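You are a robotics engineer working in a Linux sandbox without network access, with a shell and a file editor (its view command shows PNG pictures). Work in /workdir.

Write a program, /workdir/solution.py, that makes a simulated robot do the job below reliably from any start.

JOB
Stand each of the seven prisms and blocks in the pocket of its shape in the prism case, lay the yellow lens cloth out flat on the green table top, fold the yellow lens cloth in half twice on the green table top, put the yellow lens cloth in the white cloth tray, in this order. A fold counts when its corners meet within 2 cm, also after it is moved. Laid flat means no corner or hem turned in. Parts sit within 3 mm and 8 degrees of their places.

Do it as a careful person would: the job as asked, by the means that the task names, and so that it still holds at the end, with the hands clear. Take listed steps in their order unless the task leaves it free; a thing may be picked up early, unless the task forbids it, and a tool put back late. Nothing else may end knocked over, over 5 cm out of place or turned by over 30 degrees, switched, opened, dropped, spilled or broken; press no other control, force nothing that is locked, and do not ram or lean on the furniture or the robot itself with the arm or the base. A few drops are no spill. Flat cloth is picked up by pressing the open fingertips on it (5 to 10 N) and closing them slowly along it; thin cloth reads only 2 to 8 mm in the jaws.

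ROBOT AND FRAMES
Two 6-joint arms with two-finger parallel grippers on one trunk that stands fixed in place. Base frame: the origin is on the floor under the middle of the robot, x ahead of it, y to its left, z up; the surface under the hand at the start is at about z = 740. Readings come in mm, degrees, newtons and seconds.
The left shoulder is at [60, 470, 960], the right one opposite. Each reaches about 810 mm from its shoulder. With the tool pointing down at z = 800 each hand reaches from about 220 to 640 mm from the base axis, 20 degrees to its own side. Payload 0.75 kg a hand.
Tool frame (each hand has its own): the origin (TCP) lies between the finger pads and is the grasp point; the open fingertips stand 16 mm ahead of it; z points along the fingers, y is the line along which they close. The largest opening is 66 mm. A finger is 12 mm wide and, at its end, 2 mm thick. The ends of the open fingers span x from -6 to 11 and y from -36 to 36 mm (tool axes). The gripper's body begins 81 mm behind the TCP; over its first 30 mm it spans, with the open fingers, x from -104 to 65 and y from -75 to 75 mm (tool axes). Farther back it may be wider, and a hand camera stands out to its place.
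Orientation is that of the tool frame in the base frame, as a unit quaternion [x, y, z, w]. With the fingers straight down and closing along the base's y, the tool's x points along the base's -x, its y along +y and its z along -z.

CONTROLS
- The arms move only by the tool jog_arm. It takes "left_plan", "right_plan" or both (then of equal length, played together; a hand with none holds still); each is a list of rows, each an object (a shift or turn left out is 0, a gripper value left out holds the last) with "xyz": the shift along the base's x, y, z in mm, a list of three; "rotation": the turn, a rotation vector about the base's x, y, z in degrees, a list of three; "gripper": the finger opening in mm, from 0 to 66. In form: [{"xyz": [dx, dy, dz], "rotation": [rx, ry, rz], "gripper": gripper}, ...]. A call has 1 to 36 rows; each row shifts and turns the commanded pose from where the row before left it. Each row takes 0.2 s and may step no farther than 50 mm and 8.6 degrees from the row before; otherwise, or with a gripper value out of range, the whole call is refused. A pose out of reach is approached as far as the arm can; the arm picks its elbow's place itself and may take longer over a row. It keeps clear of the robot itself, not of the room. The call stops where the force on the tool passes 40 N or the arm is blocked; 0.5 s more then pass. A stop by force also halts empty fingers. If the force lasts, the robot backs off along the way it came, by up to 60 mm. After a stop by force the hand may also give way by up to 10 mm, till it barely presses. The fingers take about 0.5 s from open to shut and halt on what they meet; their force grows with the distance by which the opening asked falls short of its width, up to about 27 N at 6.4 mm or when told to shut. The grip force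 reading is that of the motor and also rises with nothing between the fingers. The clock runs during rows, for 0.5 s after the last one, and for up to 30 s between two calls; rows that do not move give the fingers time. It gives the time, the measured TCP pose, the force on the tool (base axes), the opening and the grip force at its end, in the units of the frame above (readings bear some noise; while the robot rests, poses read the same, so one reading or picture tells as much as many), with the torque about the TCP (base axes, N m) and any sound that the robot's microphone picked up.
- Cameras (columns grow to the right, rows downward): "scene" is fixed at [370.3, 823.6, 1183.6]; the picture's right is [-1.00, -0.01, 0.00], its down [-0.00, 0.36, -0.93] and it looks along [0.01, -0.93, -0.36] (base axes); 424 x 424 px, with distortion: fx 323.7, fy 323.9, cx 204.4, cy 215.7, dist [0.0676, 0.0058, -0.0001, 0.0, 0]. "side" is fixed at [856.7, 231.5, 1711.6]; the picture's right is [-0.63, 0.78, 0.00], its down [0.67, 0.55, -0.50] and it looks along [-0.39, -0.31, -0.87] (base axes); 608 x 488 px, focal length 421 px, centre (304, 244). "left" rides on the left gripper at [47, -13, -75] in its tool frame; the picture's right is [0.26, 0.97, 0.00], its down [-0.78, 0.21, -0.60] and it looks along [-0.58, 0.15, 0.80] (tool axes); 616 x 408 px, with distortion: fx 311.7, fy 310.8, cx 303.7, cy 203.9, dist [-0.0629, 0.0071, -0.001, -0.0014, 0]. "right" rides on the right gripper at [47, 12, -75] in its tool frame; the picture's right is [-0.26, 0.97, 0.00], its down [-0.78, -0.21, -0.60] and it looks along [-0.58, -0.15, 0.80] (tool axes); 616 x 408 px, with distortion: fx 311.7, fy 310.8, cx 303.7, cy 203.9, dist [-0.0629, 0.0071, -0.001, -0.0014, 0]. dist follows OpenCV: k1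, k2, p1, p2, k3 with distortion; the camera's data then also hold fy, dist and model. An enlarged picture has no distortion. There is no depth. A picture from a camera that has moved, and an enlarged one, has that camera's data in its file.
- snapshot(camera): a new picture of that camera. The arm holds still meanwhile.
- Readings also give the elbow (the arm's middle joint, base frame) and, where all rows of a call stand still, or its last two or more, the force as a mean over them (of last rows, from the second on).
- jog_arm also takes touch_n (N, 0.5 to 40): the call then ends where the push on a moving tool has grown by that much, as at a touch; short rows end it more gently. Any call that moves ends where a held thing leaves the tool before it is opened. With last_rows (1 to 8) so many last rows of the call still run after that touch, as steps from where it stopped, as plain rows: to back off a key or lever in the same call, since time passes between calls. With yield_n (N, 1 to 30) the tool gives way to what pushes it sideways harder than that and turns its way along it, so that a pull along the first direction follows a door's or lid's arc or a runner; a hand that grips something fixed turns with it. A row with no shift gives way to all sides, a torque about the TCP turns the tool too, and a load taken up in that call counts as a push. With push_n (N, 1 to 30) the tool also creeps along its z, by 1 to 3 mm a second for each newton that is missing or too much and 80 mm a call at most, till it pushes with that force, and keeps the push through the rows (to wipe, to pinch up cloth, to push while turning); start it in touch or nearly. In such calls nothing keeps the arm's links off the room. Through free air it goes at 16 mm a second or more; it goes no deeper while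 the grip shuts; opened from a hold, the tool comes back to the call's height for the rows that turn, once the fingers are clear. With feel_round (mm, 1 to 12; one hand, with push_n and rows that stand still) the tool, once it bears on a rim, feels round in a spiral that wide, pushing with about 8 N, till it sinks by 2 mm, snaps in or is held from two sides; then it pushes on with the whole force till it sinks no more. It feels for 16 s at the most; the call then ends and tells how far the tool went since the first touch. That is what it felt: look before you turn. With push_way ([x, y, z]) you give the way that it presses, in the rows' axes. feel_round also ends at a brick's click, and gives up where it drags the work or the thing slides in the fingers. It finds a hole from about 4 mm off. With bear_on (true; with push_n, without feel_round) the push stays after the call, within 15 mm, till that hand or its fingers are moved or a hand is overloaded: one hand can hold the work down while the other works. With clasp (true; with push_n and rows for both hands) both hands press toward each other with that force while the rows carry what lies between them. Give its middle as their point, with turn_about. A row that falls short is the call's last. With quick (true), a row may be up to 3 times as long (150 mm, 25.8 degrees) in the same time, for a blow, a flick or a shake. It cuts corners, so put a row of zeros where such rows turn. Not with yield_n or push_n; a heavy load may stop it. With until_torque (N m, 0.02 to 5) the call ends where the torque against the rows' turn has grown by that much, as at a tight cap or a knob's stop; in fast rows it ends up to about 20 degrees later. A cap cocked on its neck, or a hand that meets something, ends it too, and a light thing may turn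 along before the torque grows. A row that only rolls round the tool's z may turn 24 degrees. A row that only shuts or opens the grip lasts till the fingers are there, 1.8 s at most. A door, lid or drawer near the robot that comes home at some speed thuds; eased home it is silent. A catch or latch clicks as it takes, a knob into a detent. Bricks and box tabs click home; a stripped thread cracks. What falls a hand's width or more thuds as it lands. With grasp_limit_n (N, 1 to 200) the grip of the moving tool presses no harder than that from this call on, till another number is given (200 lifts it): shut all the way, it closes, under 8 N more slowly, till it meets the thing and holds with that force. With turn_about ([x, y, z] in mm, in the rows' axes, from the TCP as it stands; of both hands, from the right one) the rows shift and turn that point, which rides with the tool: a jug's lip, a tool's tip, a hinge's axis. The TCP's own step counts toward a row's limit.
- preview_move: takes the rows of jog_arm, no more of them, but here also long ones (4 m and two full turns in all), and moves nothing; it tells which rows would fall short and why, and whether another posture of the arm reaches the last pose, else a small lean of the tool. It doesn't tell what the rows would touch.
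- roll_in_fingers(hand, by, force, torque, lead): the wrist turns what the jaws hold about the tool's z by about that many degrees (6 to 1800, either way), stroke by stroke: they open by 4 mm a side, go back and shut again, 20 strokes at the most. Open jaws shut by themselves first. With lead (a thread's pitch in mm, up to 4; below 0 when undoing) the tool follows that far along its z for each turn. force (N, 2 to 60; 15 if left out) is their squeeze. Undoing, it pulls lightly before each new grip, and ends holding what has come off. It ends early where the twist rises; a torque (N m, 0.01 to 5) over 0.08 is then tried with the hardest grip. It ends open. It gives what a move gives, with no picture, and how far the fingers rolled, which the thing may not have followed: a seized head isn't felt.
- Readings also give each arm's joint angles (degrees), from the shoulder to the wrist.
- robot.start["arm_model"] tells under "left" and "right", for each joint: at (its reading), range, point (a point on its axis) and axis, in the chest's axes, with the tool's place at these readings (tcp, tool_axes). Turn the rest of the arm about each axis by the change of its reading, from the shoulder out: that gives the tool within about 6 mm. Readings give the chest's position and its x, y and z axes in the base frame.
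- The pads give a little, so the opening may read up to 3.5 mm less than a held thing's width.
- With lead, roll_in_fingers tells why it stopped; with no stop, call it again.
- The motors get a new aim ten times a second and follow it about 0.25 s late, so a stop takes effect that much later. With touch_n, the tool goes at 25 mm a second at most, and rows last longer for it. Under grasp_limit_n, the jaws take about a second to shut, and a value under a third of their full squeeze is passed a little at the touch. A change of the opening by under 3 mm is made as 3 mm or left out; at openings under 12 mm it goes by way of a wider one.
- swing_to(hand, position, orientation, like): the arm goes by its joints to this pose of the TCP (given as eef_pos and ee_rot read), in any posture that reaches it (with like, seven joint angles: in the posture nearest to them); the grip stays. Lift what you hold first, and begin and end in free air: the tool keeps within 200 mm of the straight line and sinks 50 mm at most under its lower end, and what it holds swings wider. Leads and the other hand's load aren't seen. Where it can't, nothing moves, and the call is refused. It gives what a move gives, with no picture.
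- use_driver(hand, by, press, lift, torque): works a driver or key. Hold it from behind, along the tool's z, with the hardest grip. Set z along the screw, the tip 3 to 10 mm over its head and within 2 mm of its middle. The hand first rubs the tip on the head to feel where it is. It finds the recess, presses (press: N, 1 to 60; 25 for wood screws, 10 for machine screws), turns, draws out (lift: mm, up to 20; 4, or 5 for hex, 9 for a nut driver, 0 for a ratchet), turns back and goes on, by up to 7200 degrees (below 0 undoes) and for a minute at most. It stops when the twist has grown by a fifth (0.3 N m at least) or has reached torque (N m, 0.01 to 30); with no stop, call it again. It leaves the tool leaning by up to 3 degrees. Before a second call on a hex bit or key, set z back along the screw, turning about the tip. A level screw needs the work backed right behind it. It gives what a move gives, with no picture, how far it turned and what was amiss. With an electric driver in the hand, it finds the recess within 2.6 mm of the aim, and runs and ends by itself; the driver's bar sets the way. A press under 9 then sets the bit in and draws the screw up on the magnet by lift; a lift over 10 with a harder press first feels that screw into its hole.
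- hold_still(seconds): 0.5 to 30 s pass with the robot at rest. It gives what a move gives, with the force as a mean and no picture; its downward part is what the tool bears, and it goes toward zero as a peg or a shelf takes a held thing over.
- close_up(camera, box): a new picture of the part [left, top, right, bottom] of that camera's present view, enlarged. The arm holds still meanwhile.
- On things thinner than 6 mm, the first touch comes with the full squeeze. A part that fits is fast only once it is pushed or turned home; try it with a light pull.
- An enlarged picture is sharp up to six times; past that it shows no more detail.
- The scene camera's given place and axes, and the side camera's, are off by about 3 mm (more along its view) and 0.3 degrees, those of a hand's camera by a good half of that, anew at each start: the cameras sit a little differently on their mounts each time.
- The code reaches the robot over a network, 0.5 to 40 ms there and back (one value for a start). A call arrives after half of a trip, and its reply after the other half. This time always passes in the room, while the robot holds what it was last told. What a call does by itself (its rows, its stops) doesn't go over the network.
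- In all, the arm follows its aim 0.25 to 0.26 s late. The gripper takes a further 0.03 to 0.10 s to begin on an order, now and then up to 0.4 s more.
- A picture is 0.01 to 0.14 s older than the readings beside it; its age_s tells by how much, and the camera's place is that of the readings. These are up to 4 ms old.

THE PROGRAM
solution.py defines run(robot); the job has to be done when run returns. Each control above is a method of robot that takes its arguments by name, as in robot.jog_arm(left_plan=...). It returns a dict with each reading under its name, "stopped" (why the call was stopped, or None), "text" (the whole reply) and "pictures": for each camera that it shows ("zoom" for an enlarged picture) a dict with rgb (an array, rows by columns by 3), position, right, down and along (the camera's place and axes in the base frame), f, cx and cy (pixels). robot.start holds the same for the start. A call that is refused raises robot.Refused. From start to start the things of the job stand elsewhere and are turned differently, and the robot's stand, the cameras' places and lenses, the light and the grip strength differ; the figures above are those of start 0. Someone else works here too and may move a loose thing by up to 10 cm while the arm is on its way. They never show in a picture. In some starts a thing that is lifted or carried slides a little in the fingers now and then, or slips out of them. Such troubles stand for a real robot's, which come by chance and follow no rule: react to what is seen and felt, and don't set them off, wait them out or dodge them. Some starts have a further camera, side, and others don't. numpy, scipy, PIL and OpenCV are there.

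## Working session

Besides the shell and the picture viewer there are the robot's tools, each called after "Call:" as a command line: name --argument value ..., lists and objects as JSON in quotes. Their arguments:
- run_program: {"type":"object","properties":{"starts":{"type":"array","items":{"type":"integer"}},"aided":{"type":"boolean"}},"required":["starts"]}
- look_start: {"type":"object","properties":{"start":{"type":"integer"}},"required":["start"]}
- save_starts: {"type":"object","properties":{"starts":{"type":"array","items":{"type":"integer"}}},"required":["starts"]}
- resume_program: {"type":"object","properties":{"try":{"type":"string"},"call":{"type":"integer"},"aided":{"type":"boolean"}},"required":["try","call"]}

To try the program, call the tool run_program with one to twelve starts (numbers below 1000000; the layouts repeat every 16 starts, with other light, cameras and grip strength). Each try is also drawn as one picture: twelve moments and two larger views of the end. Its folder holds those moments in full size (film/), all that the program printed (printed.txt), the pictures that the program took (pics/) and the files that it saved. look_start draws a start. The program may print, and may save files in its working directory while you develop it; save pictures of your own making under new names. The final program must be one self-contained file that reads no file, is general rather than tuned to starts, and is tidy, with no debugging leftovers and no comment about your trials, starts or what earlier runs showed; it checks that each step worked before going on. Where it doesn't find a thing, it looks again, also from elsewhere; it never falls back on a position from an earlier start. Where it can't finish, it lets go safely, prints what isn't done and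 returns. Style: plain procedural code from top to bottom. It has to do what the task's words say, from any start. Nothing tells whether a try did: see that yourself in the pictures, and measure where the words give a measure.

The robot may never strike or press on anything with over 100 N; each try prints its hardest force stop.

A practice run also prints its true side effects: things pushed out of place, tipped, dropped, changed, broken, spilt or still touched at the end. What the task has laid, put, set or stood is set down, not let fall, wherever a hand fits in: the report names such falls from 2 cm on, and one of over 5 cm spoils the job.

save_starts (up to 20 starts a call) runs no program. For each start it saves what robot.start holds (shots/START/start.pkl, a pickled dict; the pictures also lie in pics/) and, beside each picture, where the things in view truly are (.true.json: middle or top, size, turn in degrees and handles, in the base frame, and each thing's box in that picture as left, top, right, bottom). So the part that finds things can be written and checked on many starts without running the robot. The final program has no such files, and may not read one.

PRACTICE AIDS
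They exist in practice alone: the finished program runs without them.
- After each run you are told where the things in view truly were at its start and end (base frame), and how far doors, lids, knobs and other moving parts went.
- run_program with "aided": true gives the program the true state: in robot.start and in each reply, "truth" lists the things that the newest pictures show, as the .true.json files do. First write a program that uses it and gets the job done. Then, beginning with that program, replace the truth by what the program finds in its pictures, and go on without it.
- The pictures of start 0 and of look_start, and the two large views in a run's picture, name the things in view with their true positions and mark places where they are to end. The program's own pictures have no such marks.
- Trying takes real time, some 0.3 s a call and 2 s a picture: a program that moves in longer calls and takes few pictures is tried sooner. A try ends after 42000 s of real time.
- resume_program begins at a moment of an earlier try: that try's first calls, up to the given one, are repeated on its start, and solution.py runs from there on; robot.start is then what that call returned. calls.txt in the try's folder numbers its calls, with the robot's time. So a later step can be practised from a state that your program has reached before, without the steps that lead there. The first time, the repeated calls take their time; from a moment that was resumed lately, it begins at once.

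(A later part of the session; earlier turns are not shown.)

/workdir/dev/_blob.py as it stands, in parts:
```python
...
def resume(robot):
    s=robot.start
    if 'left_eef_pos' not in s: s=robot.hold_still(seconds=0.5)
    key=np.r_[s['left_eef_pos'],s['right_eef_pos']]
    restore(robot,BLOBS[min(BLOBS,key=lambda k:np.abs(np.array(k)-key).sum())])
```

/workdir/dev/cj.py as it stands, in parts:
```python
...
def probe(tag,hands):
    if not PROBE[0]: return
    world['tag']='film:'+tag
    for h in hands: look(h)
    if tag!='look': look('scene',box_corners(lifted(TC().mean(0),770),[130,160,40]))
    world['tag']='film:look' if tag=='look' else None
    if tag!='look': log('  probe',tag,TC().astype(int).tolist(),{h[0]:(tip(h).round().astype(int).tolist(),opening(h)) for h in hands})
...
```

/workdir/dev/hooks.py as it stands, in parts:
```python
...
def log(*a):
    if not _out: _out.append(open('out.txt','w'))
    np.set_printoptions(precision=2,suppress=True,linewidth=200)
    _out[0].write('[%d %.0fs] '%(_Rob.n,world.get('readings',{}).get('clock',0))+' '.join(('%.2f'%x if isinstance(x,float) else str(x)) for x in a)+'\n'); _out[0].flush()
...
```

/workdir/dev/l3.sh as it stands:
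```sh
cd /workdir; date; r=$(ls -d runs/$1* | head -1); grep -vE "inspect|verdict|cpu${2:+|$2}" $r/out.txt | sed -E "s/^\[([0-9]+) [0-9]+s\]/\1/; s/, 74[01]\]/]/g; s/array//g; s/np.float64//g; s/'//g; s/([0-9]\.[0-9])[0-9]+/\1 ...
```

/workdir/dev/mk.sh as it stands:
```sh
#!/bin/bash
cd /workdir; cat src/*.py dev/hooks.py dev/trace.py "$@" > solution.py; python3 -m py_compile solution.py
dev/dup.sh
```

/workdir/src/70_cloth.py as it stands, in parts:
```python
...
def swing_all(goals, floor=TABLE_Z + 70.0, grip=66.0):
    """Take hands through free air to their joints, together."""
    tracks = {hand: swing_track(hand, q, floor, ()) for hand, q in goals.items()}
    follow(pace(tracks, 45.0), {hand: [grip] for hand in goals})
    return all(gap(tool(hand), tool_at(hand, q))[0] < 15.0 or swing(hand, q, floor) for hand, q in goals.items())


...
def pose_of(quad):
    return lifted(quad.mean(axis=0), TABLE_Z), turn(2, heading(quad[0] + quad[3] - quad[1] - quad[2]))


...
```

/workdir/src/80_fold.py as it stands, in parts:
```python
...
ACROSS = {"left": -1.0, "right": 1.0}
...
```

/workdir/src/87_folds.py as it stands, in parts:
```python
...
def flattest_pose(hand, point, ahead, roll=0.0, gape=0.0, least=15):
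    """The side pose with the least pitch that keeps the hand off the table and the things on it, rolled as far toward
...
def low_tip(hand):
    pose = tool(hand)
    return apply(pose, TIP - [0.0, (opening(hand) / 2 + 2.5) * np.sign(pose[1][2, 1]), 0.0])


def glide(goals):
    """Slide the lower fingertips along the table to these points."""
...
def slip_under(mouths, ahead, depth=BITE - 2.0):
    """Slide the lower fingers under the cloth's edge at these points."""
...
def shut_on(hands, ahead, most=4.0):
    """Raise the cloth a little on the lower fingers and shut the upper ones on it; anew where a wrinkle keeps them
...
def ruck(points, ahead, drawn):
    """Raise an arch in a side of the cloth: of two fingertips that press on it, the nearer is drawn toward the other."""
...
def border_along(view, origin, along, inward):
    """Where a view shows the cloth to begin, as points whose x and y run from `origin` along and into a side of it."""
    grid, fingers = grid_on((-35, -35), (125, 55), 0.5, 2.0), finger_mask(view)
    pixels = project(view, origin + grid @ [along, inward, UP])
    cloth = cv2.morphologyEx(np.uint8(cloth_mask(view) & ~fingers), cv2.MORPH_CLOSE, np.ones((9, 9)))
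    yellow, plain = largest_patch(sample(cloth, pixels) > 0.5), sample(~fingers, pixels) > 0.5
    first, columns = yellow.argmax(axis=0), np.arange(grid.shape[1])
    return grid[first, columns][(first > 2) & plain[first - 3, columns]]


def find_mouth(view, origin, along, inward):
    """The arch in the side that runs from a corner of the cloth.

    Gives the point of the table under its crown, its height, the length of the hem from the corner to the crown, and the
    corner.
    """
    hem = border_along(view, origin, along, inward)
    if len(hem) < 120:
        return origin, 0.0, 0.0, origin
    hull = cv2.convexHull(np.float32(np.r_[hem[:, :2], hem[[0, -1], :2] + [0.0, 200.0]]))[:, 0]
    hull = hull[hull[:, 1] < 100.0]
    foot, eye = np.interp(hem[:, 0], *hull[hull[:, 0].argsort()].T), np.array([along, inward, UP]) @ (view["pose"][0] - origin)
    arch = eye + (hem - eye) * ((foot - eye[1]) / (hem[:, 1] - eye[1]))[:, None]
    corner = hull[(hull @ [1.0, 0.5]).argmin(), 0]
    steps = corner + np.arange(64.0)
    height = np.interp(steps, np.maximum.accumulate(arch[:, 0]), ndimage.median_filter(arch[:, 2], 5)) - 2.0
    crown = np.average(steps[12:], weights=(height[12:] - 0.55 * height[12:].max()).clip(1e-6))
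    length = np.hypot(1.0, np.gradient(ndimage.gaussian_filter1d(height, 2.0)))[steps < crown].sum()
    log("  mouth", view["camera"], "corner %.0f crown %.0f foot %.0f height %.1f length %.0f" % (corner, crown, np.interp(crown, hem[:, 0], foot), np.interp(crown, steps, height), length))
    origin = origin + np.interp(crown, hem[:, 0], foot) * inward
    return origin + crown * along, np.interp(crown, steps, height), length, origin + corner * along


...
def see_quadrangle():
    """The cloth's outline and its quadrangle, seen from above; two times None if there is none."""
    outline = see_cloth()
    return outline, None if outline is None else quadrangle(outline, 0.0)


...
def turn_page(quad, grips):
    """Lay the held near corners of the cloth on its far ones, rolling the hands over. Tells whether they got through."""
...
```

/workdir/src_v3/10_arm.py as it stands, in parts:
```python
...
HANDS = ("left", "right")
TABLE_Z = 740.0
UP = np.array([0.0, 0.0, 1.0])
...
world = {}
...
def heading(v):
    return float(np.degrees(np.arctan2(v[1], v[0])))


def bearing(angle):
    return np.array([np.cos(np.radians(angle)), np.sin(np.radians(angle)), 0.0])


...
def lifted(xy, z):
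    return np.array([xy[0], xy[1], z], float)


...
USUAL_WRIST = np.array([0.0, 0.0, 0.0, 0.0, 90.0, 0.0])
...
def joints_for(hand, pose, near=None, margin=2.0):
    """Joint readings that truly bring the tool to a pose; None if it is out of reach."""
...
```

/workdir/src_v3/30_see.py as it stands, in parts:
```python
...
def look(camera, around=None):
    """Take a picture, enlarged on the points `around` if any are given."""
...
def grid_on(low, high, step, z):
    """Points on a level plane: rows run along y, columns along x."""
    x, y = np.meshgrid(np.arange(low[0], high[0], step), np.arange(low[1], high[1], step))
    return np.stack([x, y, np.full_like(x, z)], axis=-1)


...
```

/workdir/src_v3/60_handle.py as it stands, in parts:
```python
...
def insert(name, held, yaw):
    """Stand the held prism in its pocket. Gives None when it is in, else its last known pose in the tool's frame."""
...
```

```bash
cd /workdir && cat > dev/fs.sh <<'E'
cd /workdir; for r in runs/$1*; do echo "== ${r#runs/}"; grep -E "RES [^bf]|RES fold|mouth|reseat|bites|FAILED|NO WAY|Trace|STOP|verdict False|turn_page.*False" $r/out.txt | sed -E "s/^\[([0-9]+) [0-9]+s\] +/\1 /; s/RES //; s/'//g; s/\.0+\b//g; s/np.float64//g; s/([0-9]\.[0-9])[0-9]+/\1/g; s/\], \[/|/g; s/ +/ /g; s/bites \{.*\}/jaws/; s/^[0-9]+ mouth (.)[a-z]+ corner (\S+) crown (\S+) foot (\S+) height (\S+) length (\S+)/~\1 c\2 f\4 h\5 L\6;/" | awk '{ if (substr($0,1,1)=="~") printf "%s ", substr($0,2); else print }' | grep -vE "${2:-xxxx}" | cut -c1-230; done
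E
chmod +x dev/fs.sh; dev/fs.sh 097 " end max|FAILED None"
```

```text
== 097_start32
101 STOPPED jog_arm stopped in row 4 (left hand): the held thing left the tool; the commanded pose is now the measured one
269 MEASU[290. 289. 288. 283.] 5
l c-0 f1 h4.1 L29; r c6 f-1 h13.4 L46; l c2 f-1 h3 L47; r c-9 f3 h7.3 L50; l c0 f-0 h9.5 L45; r c0 f-0 h7.6 L50; 307 jaws 1.8 1.8
307 turn_page () -> False open 1.8 1.8
307 fold1 max 396 []
307 FAILED the first fold
== 097_start33
205 MEASU[287. 294. 295. 287.] 4
l c3 f2 h3.2 L41; r c-0 f-0 h9.1 L40; l c14 f1 h12.5 L31; r c-5 f0 h4.2 L42; l c-10 f2 h7.4 L37; r c22 f-1 h14.7 L27; 247 bites None 16.5 15.8
250 MEASU[286. 284. 283. 290.] 15
l c10 f-0 h14.5 L35; r c15 f-5 h18.6 L31; 273 bites None 15.8 16.2
276 MEASU[285. 280. 280. 291.] 16
l c7 f3 h18.5 L40; r c24 f-3 h16.5 L24; 300 bites None 16.2 15.5
300 fold1 max 390 []
300 FAILED the first fold
== 097_start34
163 MEASU[289. 293. 289. 288.] 4
l c1 f1 h13.4 L32; r c6 f-1 h15 L38; 185 jaws 1.8 1.8
209 MEASU[146. 293. 142. 287.] 11
209 fold1 max 285 [1/0: -14 +3 +1, 3/2: +2 +14 -5]
242 MEASU[296. 143. 295. 147.] 6
l c10 f-0 h3.7 L55; r c6 f-1 h9.2 L39; l c1 f2 h9.2 L36; r c-8 f-3 h2.3 L39; l c-13 f12 h4.7 L35; r c14 f-10 h1.2 L55; 272 bites None 66 65.8
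275 MEASU[289. 144. 275. 148.] 5
l c6 f4 h10.6 L35; r c7 f-4 h4.3 L42; l c-11 f8 h4.3 L34; r c9 f-4 h11.7 L33; l c24 f1 h4.1 L24; r c-20 f-3 h8.5 L43; 304 bites None 66 66
307 MEASU[258. 147. 281. 149.] 7
307 verdict False true 253
307 fold2 max 253 [1/0: +2 -16 +1, 3/2: -5 -4 +1]
307 FAILED the second fold
== 097_start35
59 STOPPED jog_arm stopped in row 4 (right hand): the held thing left the tool; the commanded pose is now the measured one
196 MEASU[289. 294. 290. 282.] 5
l c2 f-1 h6.7 L38; r c2 f-3 h12.8 L44; 220 bites None 16 15.6
223 MEASU[285. 293. 290. 281.] 6
l c4 f0 h12.8 L38; r c4 f-4 h17.9 L43; 249 bites None 15.6 16
252 MEASU[285. 289. 289. 288.] 7
l c8 f-2 h13.4 L34; r c-4 f-3 h16.8 L45; 276 bites None 16 16
276 fold1 max 405 []
276 FAILED the first fold
== 097_start37
190 MEASU[294. 296. 287. 288.] 5
l c6 f2 h5.9 L40; r c8 f2 h9.1 L38; 212 jaws 1.7 1.7
236 MEASU[145. 291. 125. 292.] 4
236 fold1 max 290 [1/0: -1 +0 +4, 3/2: +7 -2 -1]
249 MEASU[294. 146. 284. 136.] 10
l c5 f4 h8 L31; r c3 f-3 h5.6 L41; 270 jaws 2.1 1.9
293 MEASU[141. 149. 146. 139.] 5
293 fold2 max 19 [1/0: -11 +3 -3, 2/0: -17 +8 -1, 2/1: -6 +5 +2, 3/0: -11 -4 -2, 3/1: +0 -7 +1, 3/2: +6 -12 -1]
298 MEASU[141. 148. 147. 138.] 4
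331 stowed max 20 [1/0: -3 -2 -4, 2/0: -17 -4 -4, 2/1: -14 -2 +0, 3/0: -17 -9 -4, 3/1: -14 -7 +0, 3/2: +0 -5 +0]
331 MEASU[148. 145. 148. 143.] 6
== 097_start38
143 MEASU[290. 293. 283. 283.] 6
l c4 f-0 h10.4 L39; r c12 f-3 h8.3 L22; 165 jaws 1.5 1.8
188 MEASU[149. 292. 140. 293.] 6
188 fold1 max 295 [2/1: +4 -12 +0, 3/0: -3 -7 +9]
201 MEASU[299. 145. 274. 144.] 8
l c10 f2 h11.8 L35; r c6 f-6 h9.7 L40; 223 jaws 1.8 1.8
247 MEASU[147. 148. 141. 144.] 7
247 fold2 max 13 [1/0: -11 -2 -2, 2/0: -3 +8 -2, 2/1: +8 +10 +0, 3/0: -3 +5 -2, 3/1: +8 +7 +0, 3/2: +0 -3 +0]
252 MEASU[146. 148. 141. 143.] 6
287 stowed max 33 [1/0: +8 -31 -9, 2/0: +14 -12 -9, 2/1: +6 +19 +0, 3/0: -5 -19 -10, 3/1: -13 +12 -1, 3/2: -19 -7 -1]
287 MEASU[147. 148. 139. 143.] 5
== 097_start39
220 MEASU[288. 291. 290. 288.] 5
l c-1 f1 h3.7 L28; r c-4 f-0 h4.2 L27; l c0 f-0 h7.4 L30; r c4 f0 h8.6 L28; 253 jaws 1.7 1.4
276 MEASU[146. 296. 139. 287.] 9
276 fold1 max 291 [2/1: +6 +1 -10, 3/0: -10 -11 +3]
289 MEASU[291. 147. 288. 147.] 9
l c11 f-4 h14.2 L38; r c3 f4 h6.6 L41; 310 jaws 2 2
334 MEASU[146. 155. 144. 147.] 12
334 fold2 max 38 [1/0: -4 -18 +2, 2/0: +16 -18 +29, 2/1: +20 +0 +27, 3/0: +10 -16 +0, 3/1: +14 +2 -2, 3/2: -6 +2 -29]
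339 MEASU[146. 155. 143. 147.] 12
372 stowed max 31 [1/0: +5 +3 -1, 2/0: +21 +8 +22, 2/1: +16 +5 +23, 3/0: +8 +1 +4, 3/1: +3 -2 +5, 3/2: -13 -7 -18]
372 MEASU[145. 153. 147. 142.] 5
== 097_start40
154 MEASU[293. 294. 280. 277.] 5
l c11 f-1 h11.6 L38; r c6 f0 h3.5 L33; l c-10 f1 h5.4 L42; r c10 f-1 h16.2 L40; 187 bites None 16.3 15.6
190 MEASU[289. 287. 278. 281.] 10
l c4 f-3 h12.6 L39; r c6 f-2 h9.4 L26; 212 jaws 1.5 1.5
236 MEASU[143. 292. 143. 286.] 4
236 fold1 max 288 [2/1: -3 -3 +11, 3/0: -2 -9 +1]
249 MEASU[294. 140. 289. 142.] 5
l c8 f-0 h10.4 L40; r c9 f-4 h12.5 L32; 270 jaws 2 1.3
294 MEASU[131. 150. 127. 144.] 4
294 fold2 max 40 [1/0: -1 -36 +16, 2/0: +3 +1 +4, 2/1: +4 +37 -12, 3/0: +6 +1 +2, 3/1: +7 +37 -14, 3/2: +3 +0 -2]
299 MEASU[131. 149. 126. 144.] 3
334 stowed max 35 [1/0: +14 -16 +8, 2/0: +29 -19 +3, 2/1: +15 -3 -5, 3/0: +19 -16 +1, 3/1: +5 +0 -7, 3/2: -10 +3 -2]
334 MEASU[157. 146. 132. 149.] 8
== 097_start41
73 STOPPED jog_arm stopped in row 2 (right hand): the held thing left the tool; the commanded pose is now the measured one
74 STOPPED jog_arm stopped in row 4 (right hand): the held thing left the tool; the commanded pose is now the measured one
209 MEASU[286. 295. 285. 276.] 7
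l c-2 f-0 h1 L45; r c4 f-3 h3.2 L31; l c2 f-2 h12 L38; r c4 f0 h7.2 L39; 241 jaws 1.2 1.4
264 MEASU[127. 296. 126. 284.] 7
264 fold1 max 285 [2/1: -27 -55 +11, 3/0: -19 +11 +37]
277 MEASU[289. 127. 295. 124.] 5
l c8 f-2 h15.7 L35; r c18 f-4 h11.4 L26; 299 jaws 1.5 2
322 MEASU[137. 130. 133. 138.] 10
322 fold2 max 94 [1/0: -8 +10 +4, 3/0: -8 -32 +7, 3/1: +0 -42 +3, 3/2: +23 +49 +6]
327 MEASU[138. 130. 133. 136.] 11
361 stowed max 109 [1/0: -18 +14 +4, 2/0: +6 -77 +2, 3/0: -36 +23 +7, 3/1: -18 +9 +3]
361 MEASU[135. 116. 154. 162.] 13
361 verdict False true 109
== 097_start42
137 MEASU[278. 291. 295. 282.] 8
l c6 f2 h7.3 L44; r c4 f1 h6.1 L39; 159 jaws 1.7 1.7
183 MEASU[142. 292. 143. 286.] 6
183 fold1 max 289 [1/0: -13 +3 +0, 3/2: +7 +2 +1]
196 MEASU[293. 142. 293. 145.] 4
l c7 f2 h5.4 L28; r c18 f0 h16.9 L41; 217 jaws 2.1 1.9
240 MEASU[133. 148. 150. 156.] 10
240 fold2 max 26 [1/0: +2 -26 +0, 2/0: +5 -9 +2, 2/1: +3 +17 +2, 3/0: -3 -1 +1, 3/1: -5 +25 +1, 3/2: -8 +8 -1]
245 MEASU[134. 148. 149. 158.] 11
279 stowed max 49 [1/0: +8 -48 +0, 2/0: -8 -4 +2, 2/1: -16 +44 +2, 3/0: -6 -2 +1, 3/1: -14 +46 +1, 3/2: +2 +2 -1]
279 MEASU[126. 149. 148. 149.] 6
== 097_start46
190 STOPPED jog_arm stopped in row 1 (right hand): the held thing left the tool; the commanded pose is now the measured one
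327 MEASU[288. 290. 288. 288.] 5
l c-2 f-1 h6.2 L30; r c4 f-0 h7.6 L33; 348 jaws 1.6 2.2
362 turn_page () -> False open 0.8 2.2
362 fold1 max 291 [2/1: +1 +43 +24, 3/0: -6 -11 +25]
362 FAILED the first fold
== 097_start47
173 MEASU[287. 296. 289. 279.] 5
l c4 f-2 h11 L39; r c10 f4 h16.9 L31; 196 jaws 1.9 1.5
219 MEASU[146. 303. 129. 296.] 9
219 fold1 max 294 [1/0: +0 -4 +8, 3/2: +4 +7 +0]
242 MEASU[292. 140. 300. 141.] 7
l c10 f-0 h9 L39; r c5 f-4 h6.5 L41; 264 jaws 2.6 1.9
287 MEASU[142. 145. 148. 146.] 4
287 fold2 max 27 [1/0: +2 +16 -22, 2/0: +2 +10 -24, 2/1: +0 -6 -2, 3/0: -2 +3 -24, 3/1: -4 -13 -2, 3/2: -4 -7 +0]
292 MEASU[141. 144. 148. 147.] 5
324 stowed max 42 [1/0: +8 -11 -22, 2/0: +9 -30 -27, 2/1: +1 -19 -5, 3/0: -2 -33 -26, 3/1: -10 -22 -4, 3/2: -11 -3 +1]
324 MEASU[148. 146. 144. 143.] 5
```

```bash
cd /workdir && cat dev/fl.py dev/fz.py; dev/l3.sh 097_start35 "STATE|OPEN|SEE|CHECK" | awk '$1>=196 && $1<=250' | head -30; python3 dev/fl.py 097_start35 4 480 0 1 196 250
```

```text
# fl.py run cols width [crop y0 y1 fractions]: film frames
exec(open('/workdir/dev/off.py').read())
import os; os.path.exists("/workdir/v/a.png") and os.remove("/workdir/v/a.png")
L=load(sys.argv[1]); ims=[]; a,b=(float(sys.argv[4]),float(sys.argv[5])) if len(sys.argv)>5 else (0,1)
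for v in L['views']:
    if str(v['tag']).startswith('film:') and (len(sys.argv)<7 or int(sys.argv[6])<=v['n']<=int(sys.argv[7])):
        d=dec(v); im=d['rgb']; im=np.ascontiguousarray((im*170/np.percentile(im,85)).clip(0,255).astype(np.uint8))
        for k,p in enumerate(v['truth']['yellow lens cloth']['own_corners']):
            u=project(d,np.array(p,float))
            if np.abs(u).max()<3000: cv2.circle(im,(int(u[0]),int(u[1])),2,(255,0,0),-1)
        im=np.ascontiguousarray(im[int(a*len(im)):int(b*len(im))]); cv2.putText(im,'%d %s'%(v['n'],v['tag'][5:]),(3,20),0,.7,(255,0,255),2); ims.append(im)
show(ims,int(sys.argv[2]),int(sys.argv[3]))
# fz.py run cols width n[:x0:y0:x1:y1]... : chosen views, cropped
exec(open('/workdir/dev/off.py').read())
L=load(glob.glob('/workdir/runs/'+sys.argv[1]+'*')[0].split('/')[-1]); ims=[]
for a in sys.argv[4:]:
    a=list(map(int,a.split(':'))); v=[v for v in L['views'] if v['n']==a[0]][0]; d=dec(v); im=d['rgb']
    im=np.ascontiguousarray((255*(im*190/np.percentile(im,90)/255).clip(0,1)**.7).astype(np.uint8))
    for p in v['truth'].get('yellow lens cloth',{}).get('own_corners',[]):
        u=project(d,np.array(p,float))
        if np.abs(u).max()<3000: cv2.circle(im,(int(u[0]),int(u[1])),1,(255,0,0),-1)
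    if len(a)>1: im=im[a[2]:a[4],a[1]:a[3]]
    ims.append(cv2.resize(im,None,fx=3,fy=3,interpolation=cv2.INTER_CUBIC))
show(ims,int(sys.argv[2]),int(sys.argv[3]))
196 MEASURES [289. 294. 290. 282.] 5
196 RES brought max 418 []
201 rucked 28.0 24.8 25.1
204 mouth left corner 2 crown 39 foot -1 height 6.7 length 38
205 mouth right corner 2 crown 43 foot -3 height 12.8 length 44
213 probe in [[287,137|300,-137|576,-147,746|572,142]] {l: ([317,107,771],66.0),r: ([337,-116,769],65.7)}
218 probe shut [[297,134,778|294,-145|576,-147,746|571,143]] {l: ([328,116,771],1.6),r: ([342,-123,771],0.0)}
220 bites None 16.0 15.6
223 MEASURES [285. 293. 290. 281.] 6
223 RES brought max 412 []
228 rucked 28.0 25.0 24.3
231 mouth left corner 4 crown 38 foot 0 height 12.8 length 38
232 mouth right corner 4 crown 40 foot -4 height 17.9 length 43
242 probe in [[289,140|292,-122|571,-149,746|567,142]] {l: ([318,105,770],64.7),r: ([327,-108,769],64.7)}
247 probe shut [[296,133,782|292,-144|571,-149,746|567,142]] {l: ([329,114,770],1.3),r: ([337,-121,765],0.0)}
249 bites None 15.6 16.0
```

View /workdir/v/a.png

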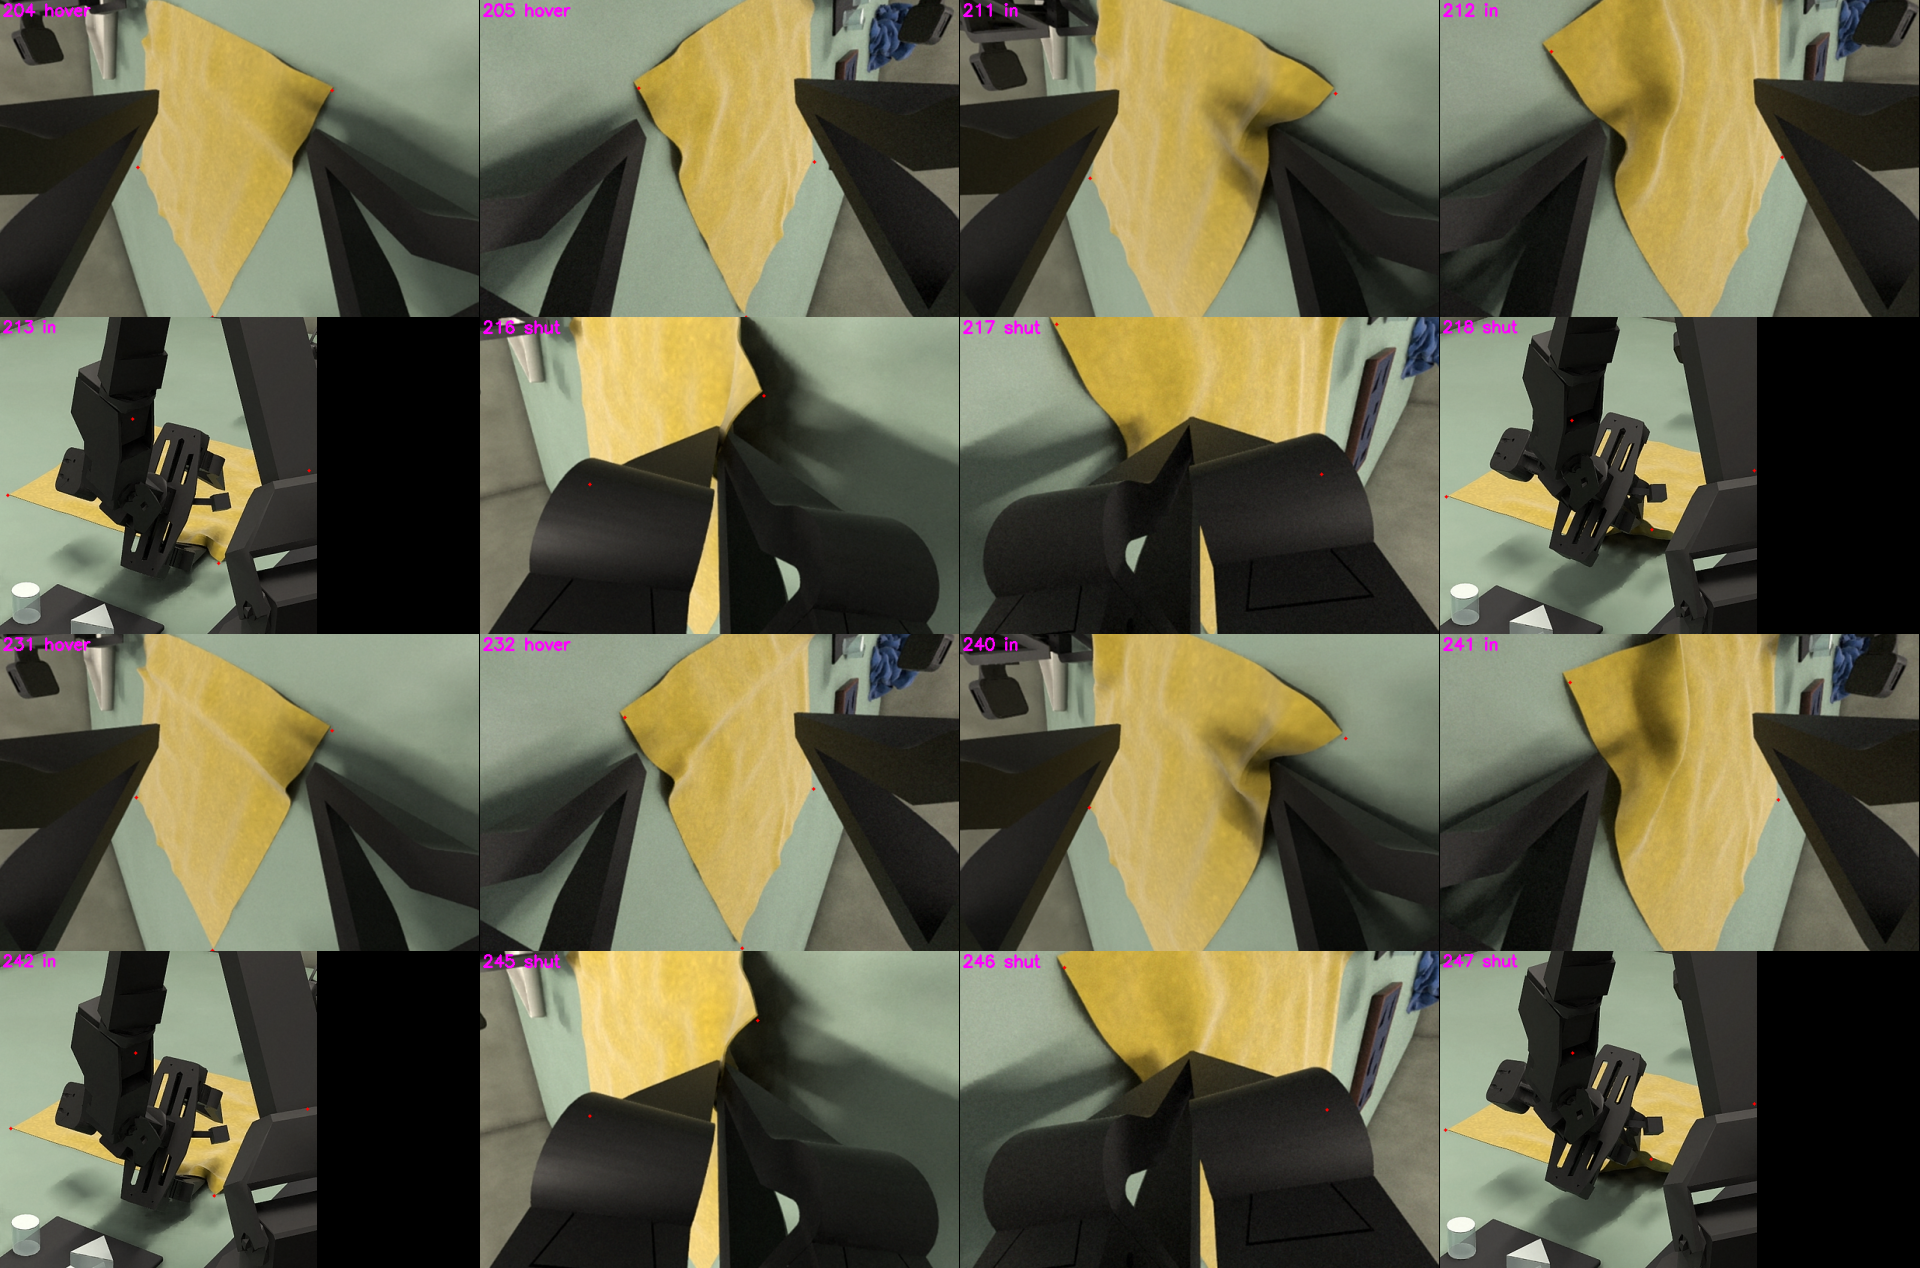

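```bash
cd /workdir && python3 dev/blobs.py flat 097_start35 097_start33 && python3 - <<'E'
import sys; sys.path.insert(0,'dev'); from ed import F
f=F('src/87_folds.py')
f.rep("grid_on((-35, -35), (125, 55), 0.5, 2.0)","grid_on((-35, -35), (150, 55), 0.5, 2.0)")
f.rep("steps = corner + np.arange(64.0)","steps = corner + np.arange(115.0)").rep("steps[12:], weights=(height[12:] - 0.55 * height[12:].max())","steps[55:], weights=(height[55:] - 0.55 * height[55:].max())")
E
cat > dev/e76.py <<'E'
def main(robot):
    resume(robot); o,quad=see_quadrangle(); ahead=heading(pose_of(quad)[1][:,0])
    sides = {hand: (lifted(quad[k], TABLE_Z), bearing(heading(side)), bearing(heading(side) + 90.0 * ACROSS[hand]))
             for hand, k, side in zip(HANDS, (1, 2), (quad[0] - quad[1], quad[3] - quad[2]))}
    hover = {hand: joints_for(hand, flattest_pose(hand, corner + 55*along+ 20.0 * (- inward + UP), ahead, 0.0, 66.0, 33), USUAL_WRIST)
             for hand, (corner, along, inward) in sides.items()}
    ruck({hand: np.dot([1,85,13], sides[hand]) for hand in HANDS}, ahead, 28.)
    swing_all(hover, TABLE_Z + 45.0); world["tag"] = "film:hover"
    found = {hand: find_mouth(look(hand), *sides[hand]) for hand in HANDS}
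    slip_under({hand: f[0]+2*sides[hand][1] for hand, f in found.items()}, ahead, 9.0)
    for a,d in ((62,16),(35,24)):
        glide({h:np.dot([1,a,d],sides[h]) for h in HANDS}); probe('in',HANDS); log({h:low_tip(h) for h in HANDS})
    shut_on(HANDS,ahead)
E
dev/mk.sh dev/_blob.py dev/cj.py dev/e76.py
```

```text
097_start35 call 193
097_start33 call 202
```

Call:
resume_program --try "097_start35" --call 193 --aided true

```text
start 35: the program ran to its end; ended at 405 s after 35 calls; force stops 0; side effects: optics tray was pushed out of place; lens cloth is still touched; picture: runs/098_start35/film.png
truly, at the start (base frame, mm): prism case middle [593.0, 361.0, 749.0], turned 171.0 degrees; triangular prism middle [308.0, 332.0, 761.0], turned -164.0 degrees; half round block middle [307.0, 475.0, 761.0], turned -98.0 degrees; right angle prism middle [384.0, 513.0, 761.0], turned -52.0 degrees; oblong block middle [303.0, 395.0, 761.0], turned -10.0 degrees; round rod lens middle [385.0, 339.0, 761.0], turned 2.0 degrees; splitter cube middle [365.0, 428.0, 761.0], turned -70.0 degrees; trapezoid prism middle [410.0, 398.0, 757.0], turned -96.0 degrees; yellow lens cloth middle [576.0, -271.0, 758.0], its own corners [[520.0, -188.0, 741.0], [578.0, -225.0, 741.0], [642.0, -384.0, 741.0], [526.0, -318.0, 741.0]], 24% lying open; green table top top [635.0, 350.0, 740.0], turned -90.0 degrees; white cloth tray inside top [384.0, -163.0, 743.0], turned -104.0 degrees; white cloth tray middle [384.0, -163.0, 752.0], turned -104.0 degrees; black pad middle [335.0, 400.0, 743.0], turned -90.0 degrees
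truly, at the end (base frame, mm): prism case middle [593.0, 361.0, 749.0], turned 171.0 degrees; triangular prism middle [308.0, 332.0, 761.0], turned -164.0 degrees; half round block middle [307.0, 475.0, 761.0], turned -98.0 degrees; right angle prism middle [384.0, 513.0, 761.0], turned -52.0 degrees; oblong block middle [303.0, 395.0, 761.0], turned -10.0 degrees; round rod lens middle [385.0, 339.0, 761.0], turned 2.0 degrees; splitter cube middle [365.0, 428.0, 761.0], turned -70.0 degrees; trapezoid prism middle [410.0, 398.0, 757.0], turned -96.0 degrees; yellow lens cloth middle [426.0, 0.0, 743.0], its own corners [[311.0, 134.0, 775.0], [280.0, -122.0, 761.0], [557.0, -160.0, 745.0], [578.0, 135.0, 741.0]], 93% lying open; green table top top [635.0, 350.0, 740.0], turned -90.0 degrees; white cloth tray inside top [363.0, -423.0, 743.0], turned -105.0 degrees; black pad middle [335.0, 400.0, 743.0], turned -90.0 degrees; white cloth tray middle [363.0, -423.0, 752.0], turned -105.0 degrees
```

```bash
cd /workdir && dev/l3.sh 098 "STATE|OPEN|SEE|CHECK"; python3 dev/fl.py 098_start35 5 400 0 1
```

```text
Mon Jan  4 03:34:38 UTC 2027
201 rucked 28.0 24.7 26.7
204 mouth left corner 24 crown 83 foot 0 height 7.8 length 61
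205 mouth right corner 22 crown 89 foot -4 height 5.6 length 68
214 probe in [[303,145|316,-147|575,-154,746|576,140]] {l: ([366,114,770],65.5),r: ([381,-122,768],65.4)}
219 probe in [[293,144,746|298,-139|575,-154,746|576,140]] {l: ([341,107,770],64.2),r: ([353,-111,769],64.2)}
219 {left: ([340.7,125.0,740.6]),right: ([ 353.2,-128.8, 739.3 ])}
223 probe in [[290,143,753|274,-118|557,-160,745|578,135]] {l: ([312,102,770],64.4),r: ([322,-105,769],64.2)}
223 {left: ([312.1 ,120.3,740.6]),right: ([ 322.0,-122.7 , 739.6 ])}
228 probe shut [[311,134,775|280,-122,761|557,-160,745|578,135]] {l: ([294,110,759],1.6),r: ([308,-112,762],1.7)}
```

View /workdir/v/a.png

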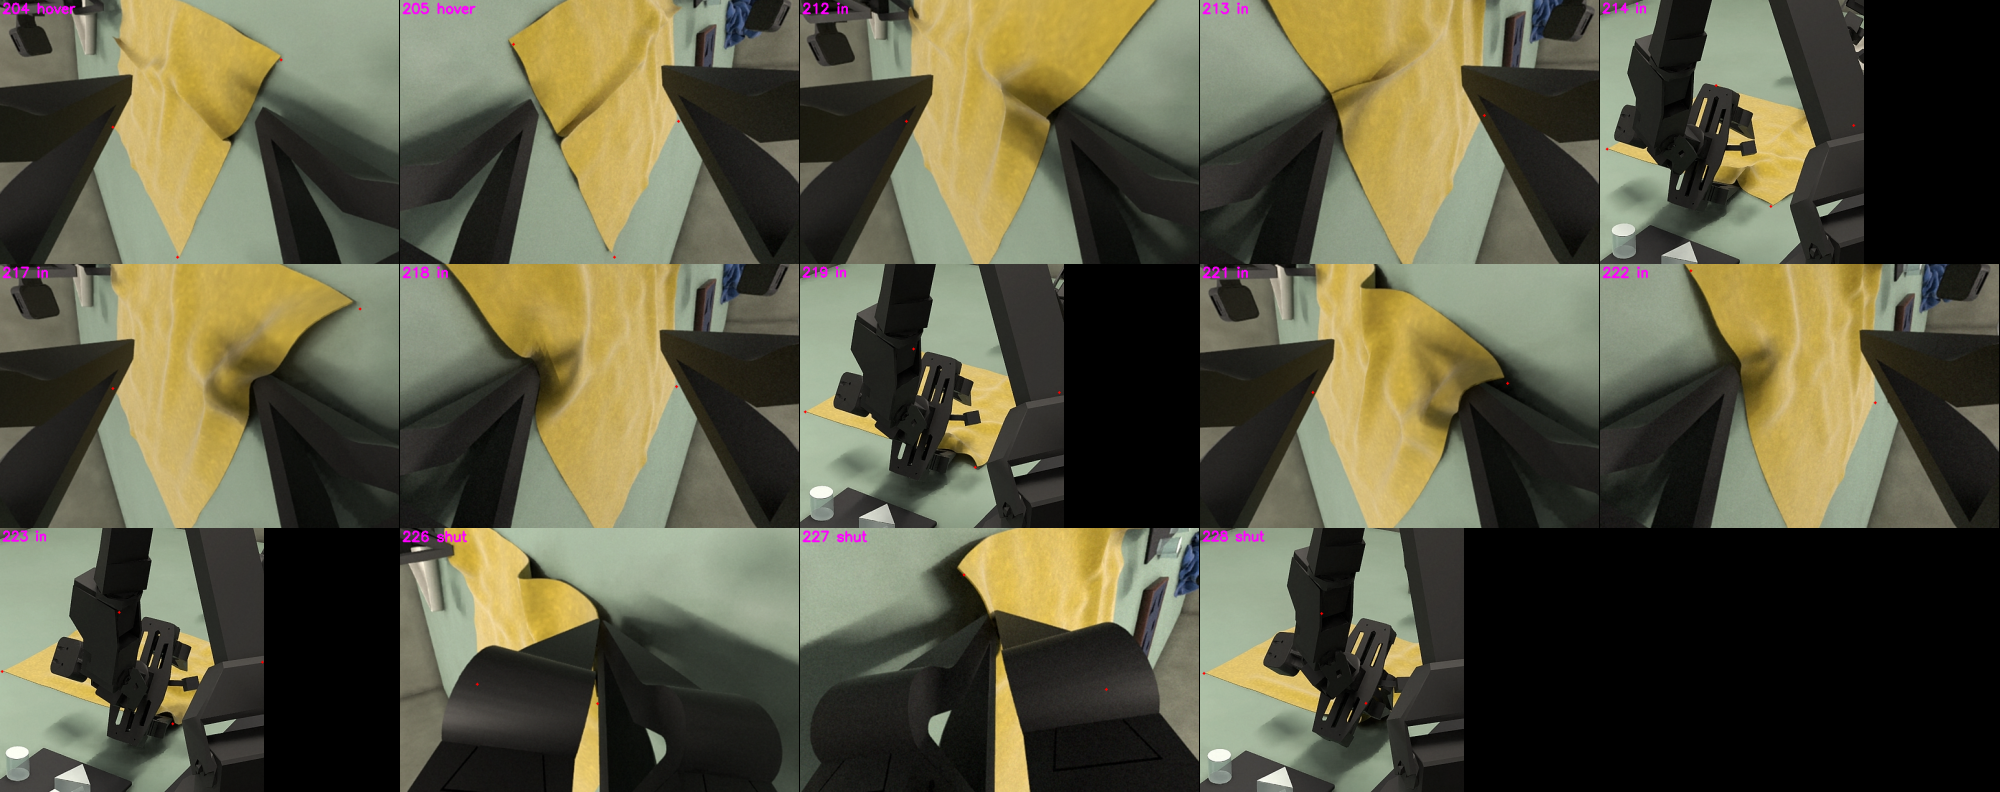

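```bash
cd /workdir && ls src_v* -d; wc -l src_v2/*; sed -n 1,170p src_v2/87*.py | cut -c1-170; ls *.md dev/*.md dev/*.txt 2>/dev/null
```

```text
src_v2
src_v3
   205 src_v2/10_arm.py
   192 src_v2/20_move.py
   133 src_v2/30_see.py
   171 src_v2/40_case.py
    76 src_v2/45_calibrate.py
   209 src_v2/50_prisms.py
   449 src_v2/60_handle.py
   241 src_v2/70_cloth.py
   342 src_v2/80_fold.py
   155 src_v2/85_spread.py
   348 src_v2/87_folds.py
   122 src_v2/88_job.py
    14 src_v2/90_start.py
  2657 total


# ---------------------------------------------------------------- folding the cloth

def grab(quad):
    """Pinch the near hem of the flat cloth with both hands, a little inside its corners.

    Gives the middle of the holds in the frame of that hem; None if the hands did not get clean holds.
    """
    share, frame = 45.0 / sides_of(quad)[1], frame_of(on_side(quad, 1))
    spots = {"left": on_side(quad, 1, share), "right": on_side(quad, 1, 1.0 - share)}
    chosen = next(joint_stances({
        hand: pinch_stances(hand, spot, lambda yaw: 0.5 * abs(wrap(yaw + 90.0 - spot["inward"], 180.0)))
        for hand, spot in spots.items()}), None)
    log("hem", chosen and [w["cost"] for w in chosen.values()], quad.round().tolist())
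    if chosen is None or not pinch(chosen):
        return None
    if max(map(opening, HANDS)) > 3.4:
        release(HANDS, 40.0)
        return None
    held = {hand: apply(inverse(frame), way["touch"] - lifted(way["corner"]["at"] - spots[hand]["at"], 0.0))
            for hand, way in chosen.items()}
    middle = np.mean(list(held.values()), axis=0)
    for hand, point in held.items():
        world[hand]["hold"] = point - middle + 3.0 * unit(point - middle), frame[1].T @ tool(hand)[1]
    return middle


def tilted(point, R):
    """The pose that puts the lower part of the shut fingertips on a point."""
    return point + UP * (6.0 * abs(R[2, 0]) + 3.0 * abs(R[2, 1])) - R @ TIP, R


def holding_stances(hand, point, R, last):
    """Stances with the fingertips on a point that stray little from the orientation R and from the joints `last`."""
    ways, points, outward = [], things(), heading(point - world[hand]["shoulder"])
    points, height = points[np.abs(points - point).max(axis=1) < 190.0], point[2] - TABLE_Z
    for twist, lean, roll in itertools.product((0, -12, 12, -25, 25, -40, 40), (-30, -15, 0, 10, 20, 30, 45, 60), (0, -20, 20)):
        pose = tilted(point, to_matrix(roll * bearing(outward) - lean * bearing(outward + 90.0)) @ turn(2, twist) @ R)
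        q, awkward = effort(hand, pose)
        if q is None or apply(pose, BODY_CORNERS)[:, 2].min() < TABLE_Z + 12.0:
            continue
        room = clearance(pose, 0.0, points)
        if room > 4.0 and pose[1][2, 2] < np.interp(height, (10.0, 120.0), (-0.66, -0.1)):
            cost = 0.5 * abs(twist) + np.interp(height, (20.0, 200.0), (0.35, 0.12)) * np.hypot(lean, roll)
            cost += 0.6 * awkward + 3.0 * max(0.0, 14.0 - room) + 0.08 * np.abs(q - last)[3:].sum()
            ways.append({"cost": cost, "gape": 0.0, "pose": pose, "q": q})
    return sorted(ways, key=lambda way: way["cost"])


def convey(hands, steps, speed=25.0):
    """Lead the held side of the cloth through steps, each the middle of the holds and the side's inward heading.

    Tells whether the hands got through, still holding it.
    """
    poses, last = {hand: [] for hand in hands}, world
    for middle, inward in steps:
        frame = middle, turn(2, inward)
        last = next(joint_stances({
            hand: holding_stances(hand, *compose(frame, world[hand]["hold"]), last[hand]["q"])
            for hand in hands}), None)
        if last is None:
            log("NO WAY", middle, inward)
            return False
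        for hand in hands:
            poses[hand].append(last[hand]["pose"])
    for hand in hands:
        world[hand]["stance"] = dict(world[hand]["stance"], pose=poses[hand][-1])
    return all(map(has_cloth, hands)) and move(poses, speed) and all(map(has_cloth, hands))


def rising(top, inward):
    """Steps from where the hands hold a hem up to the point `top`, turning it to an inward heading."""
    first, across, _ = bar()
    swivel = wrap(inward + 90.0 - across, 180.0)
    return [(lifted(first + t * (top - first), TABLE_Z + z * (top[2] - TABLE_Z)), inward - (1.0 - t) * swivel)
            for t, z in ((0.0, 0.14), (0.05, 0.45), (0.2, 0.8), (0.5, 0.97), (1.0, 1.0))]


def open_toward(hands, way, gape):
    """Settle at the end of a way and open, so that only the fingers on the side `way` move."""
    settle({hand: world[hand]["stance"]["pose"] for hand in hands}, 1.5, 2)
    probe("down", hands)
    plans = {}
    for hand in hands:
        across = tool(hand)[1][:, 1]
        step = across * np.sign(across @ way) * (gape - opening(hand)) / 12
        plans[hand + "_plan"] = [{"gripper": float(g), "xyz": step.tolist()} for g in np.linspace(opening(hand), gape, 7)[1:]] + [{}]
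    take_readings(world["robot"].jog_arm(**plans))


def slide_off(hands, shifts):
    return move({hand: [shifted(tool(hand), shift) for shift in shifts] for hand in hands}, 10.0)


def touch_down(hand, pose):
    return move({hand: [shifted(pose, 10.0 * UP)]}, 12.0) and move({hand: [shifted(pose, -1.0 * UP)]}, 4.0)


def bear_on(point, yaws, gape, travel=np.zeros(3), roll=np.zeros(3)):
    """Set the fingertips of the hand that suits best on the cloth, with reach left for a travel. Gives the hand or None."""
    point, best = lifted(point, TABLE_Z + 2.0), (np.inf, None, None)
    for hand in HANDS:
        for way in stances(hand, [(point, yaw, lean, 0.1 * abs(lean)) for yaw in yaws for lean in (-15, 0, 15, 30, 40)], 60.0):
            pose = tilted(point, to_matrix(roll) @ way["pose"][1])
            cost = way["cost"] + max(effort(hand, shifted(pose, shift))[1] for shift in (-4.0 * UP, travel, 45.0 * UP))
            cost += 0.03 * reach_to(hand, point) + 0.03 * np.abs(way["q"] - world[hand]["q"]).max()
            best = min(best, (cost, hand, pose), key=lambda option: option[0])
    _, hand, pose = best
    if hand is None:
        return None
    step_aside([HANDS[hand == "left"]])
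    swing(hand, posture_for(hand, shifted(pose, 45.0 * UP)), TABLE_Z + 45.0, grip=gape)
    return hand if touch_down(hand, pose) else None


def crease(quad, side, shares):
    """Press the open fingertips on spots along a fold, so that it lasts."""
    for share in shares:
        spot = on_side(quad, side, share)
        hand = bear_on(pinch_point(spot, 11.0), (spot["inward"], spot["inward"] + 180.0), 46.0)
        if hand:
            rub(hand, [{}], 7.0)
            slide_off([hand], [35.0 * UP])


def iron(corner, depth=74.0, press=True):
    """Stroke a corner that may be turned up: one fingertip holds the cloth while the other sweeps outward over it."""
    out, axis = -bearing(corner["inward"]), bearing(corner["inward"] + 90.0)
    hand = bear_on(pinch_point(corner, depth), (heading(axis), heading(-axis)), 14.0, 30.0 * out, 12.0 * axis)
    if hand:
        gapes = np.linspace(14.0, 64.0, 11)
        rolls = np.diff(np.interp(gapes, (14.0, 24.0, 44.0, 64.0), (12.0, 9.0, 6.5, 6.0)))
        rows = [{"xyz": (2.5 * out).tolist(), "rotation": (roll * axis).tolist(), "gripper": float(gape)}
                for gape, roll in zip(gapes[1:], rolls)]
        rows += [{}] + [{"rotation": (-2.0 * axis).tolist()}] * 3 * press
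        rub(hand, rows, 3.0, turn_about=(tool(hand)[1] @ TIP).tolist())
        probe("ironed", [hand])
        slide_off([hand], [40.0 * UP])


def drag(point, travel):
    """Slide the cloth along the table under the fingertips."""
    hand = bear_on(point, range(-90, 91, 15), 40.0, travel)
    if hand:
        rub(hand, [{"xyz": (travel / 10).tolist()}] * 10, 3.0)
        slide_off([hand], [40.0 * UP])
        world["cloth"] = world["cloth"] + travel


def see_quadrangle():
    """The cloth's outline and its quadrangle, seen from above; two times None if there is none."""
    outline = see_cloth()
    return outline, None if outline is None else quadrangle(outline, 0.0)


def measures(quad, outline, depth, length):
    """Tells whether the cloth is a rectangle of about this depth, ahead of the robot, and this length."""
    excess = sides_of(quad) - [depth, length, depth, length]
    stray = shape_of(outline, [{"at": corner} for corner in quad])[1]
    log("MEASURES", sides_of(quad).round(), round(stray))
    return excess.min() > -22.0 and excess.max() < 18.0 and stray < 18.0


def fold_once(quad):
    """Hang the flat cloth by a hem, trail half of it away onto the table and lay the other half back on it.

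    Tells whether the hands got through with it.
    """
    width, bite = sides_of(quad)[[1, 3]].mean(), grab(quad)
```

```bash
cd /workdir; grep -n "^def \|^    \"\"\"" src_v2/87*.py | sed -n 22,60p | cut -c1-170
```

```text
128:    """Stroke a corner that may be turned up: one fingertip holds the cloth while the other sweeps outward over it."""
142:def drag(point, travel):
143:    """Slide the cloth along the table under the fingertips."""
151:def see_quadrangle():
152:    """The cloth's outline and its quadrangle, seen from above; two times None if there is none."""
157:def measures(quad, outline, depth, length):
158:    """Tells whether the cloth is a rectangle of about this depth, ahead of the robot, and this length."""
165:def fold_once(quad):
166:    """Hang the flat cloth by a hem, trail half of it away onto the table and lay the other half back on it.
169:    """
201:def arc(first, last, angles):
202:    """Points of the upright half circle from one point of the table to another."""
207:def ramp(point, inward, pitch, gape):
208:    """The pose of a hand on its side, pointing down by `pitch`, that has its lower fingertip on a point."""
213:def low_tip():
217:def move_upper_finger(gape):
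218:    """Open or shut the right hand so that its lower finger stays where it is."""
225:def hold_down(point, yaw, beside):
226:    """Press the left fingertips on the cloth, clear of the right hand's stance `beside`. Tells whether they bear."""
237:def glide(point, inward, pitch):
238:    """Slide the lower fingertip of the right hand along the table to a point, turning the hand about it."""
248:def scoop(entry, spot):
249:    """Slide a right finger under a fold at `entry`, while the left hand holds the cloth down, and grip all its layers
276:def bear_along(steps, speed):
277:    """Lead the gripping right fingertips through steps (point, inward, pitch). Tells whether they still hold the cloth."""
281:def fold_again(quad, outline):
282:    """Lay the right end of the folded strip on its left end. Tells whether the hand got through with it."""
327:def stow(quad):
328:    """Take the packet by its second fold and draw it over the rim into the tray. Tells whether the hand got through."""
```

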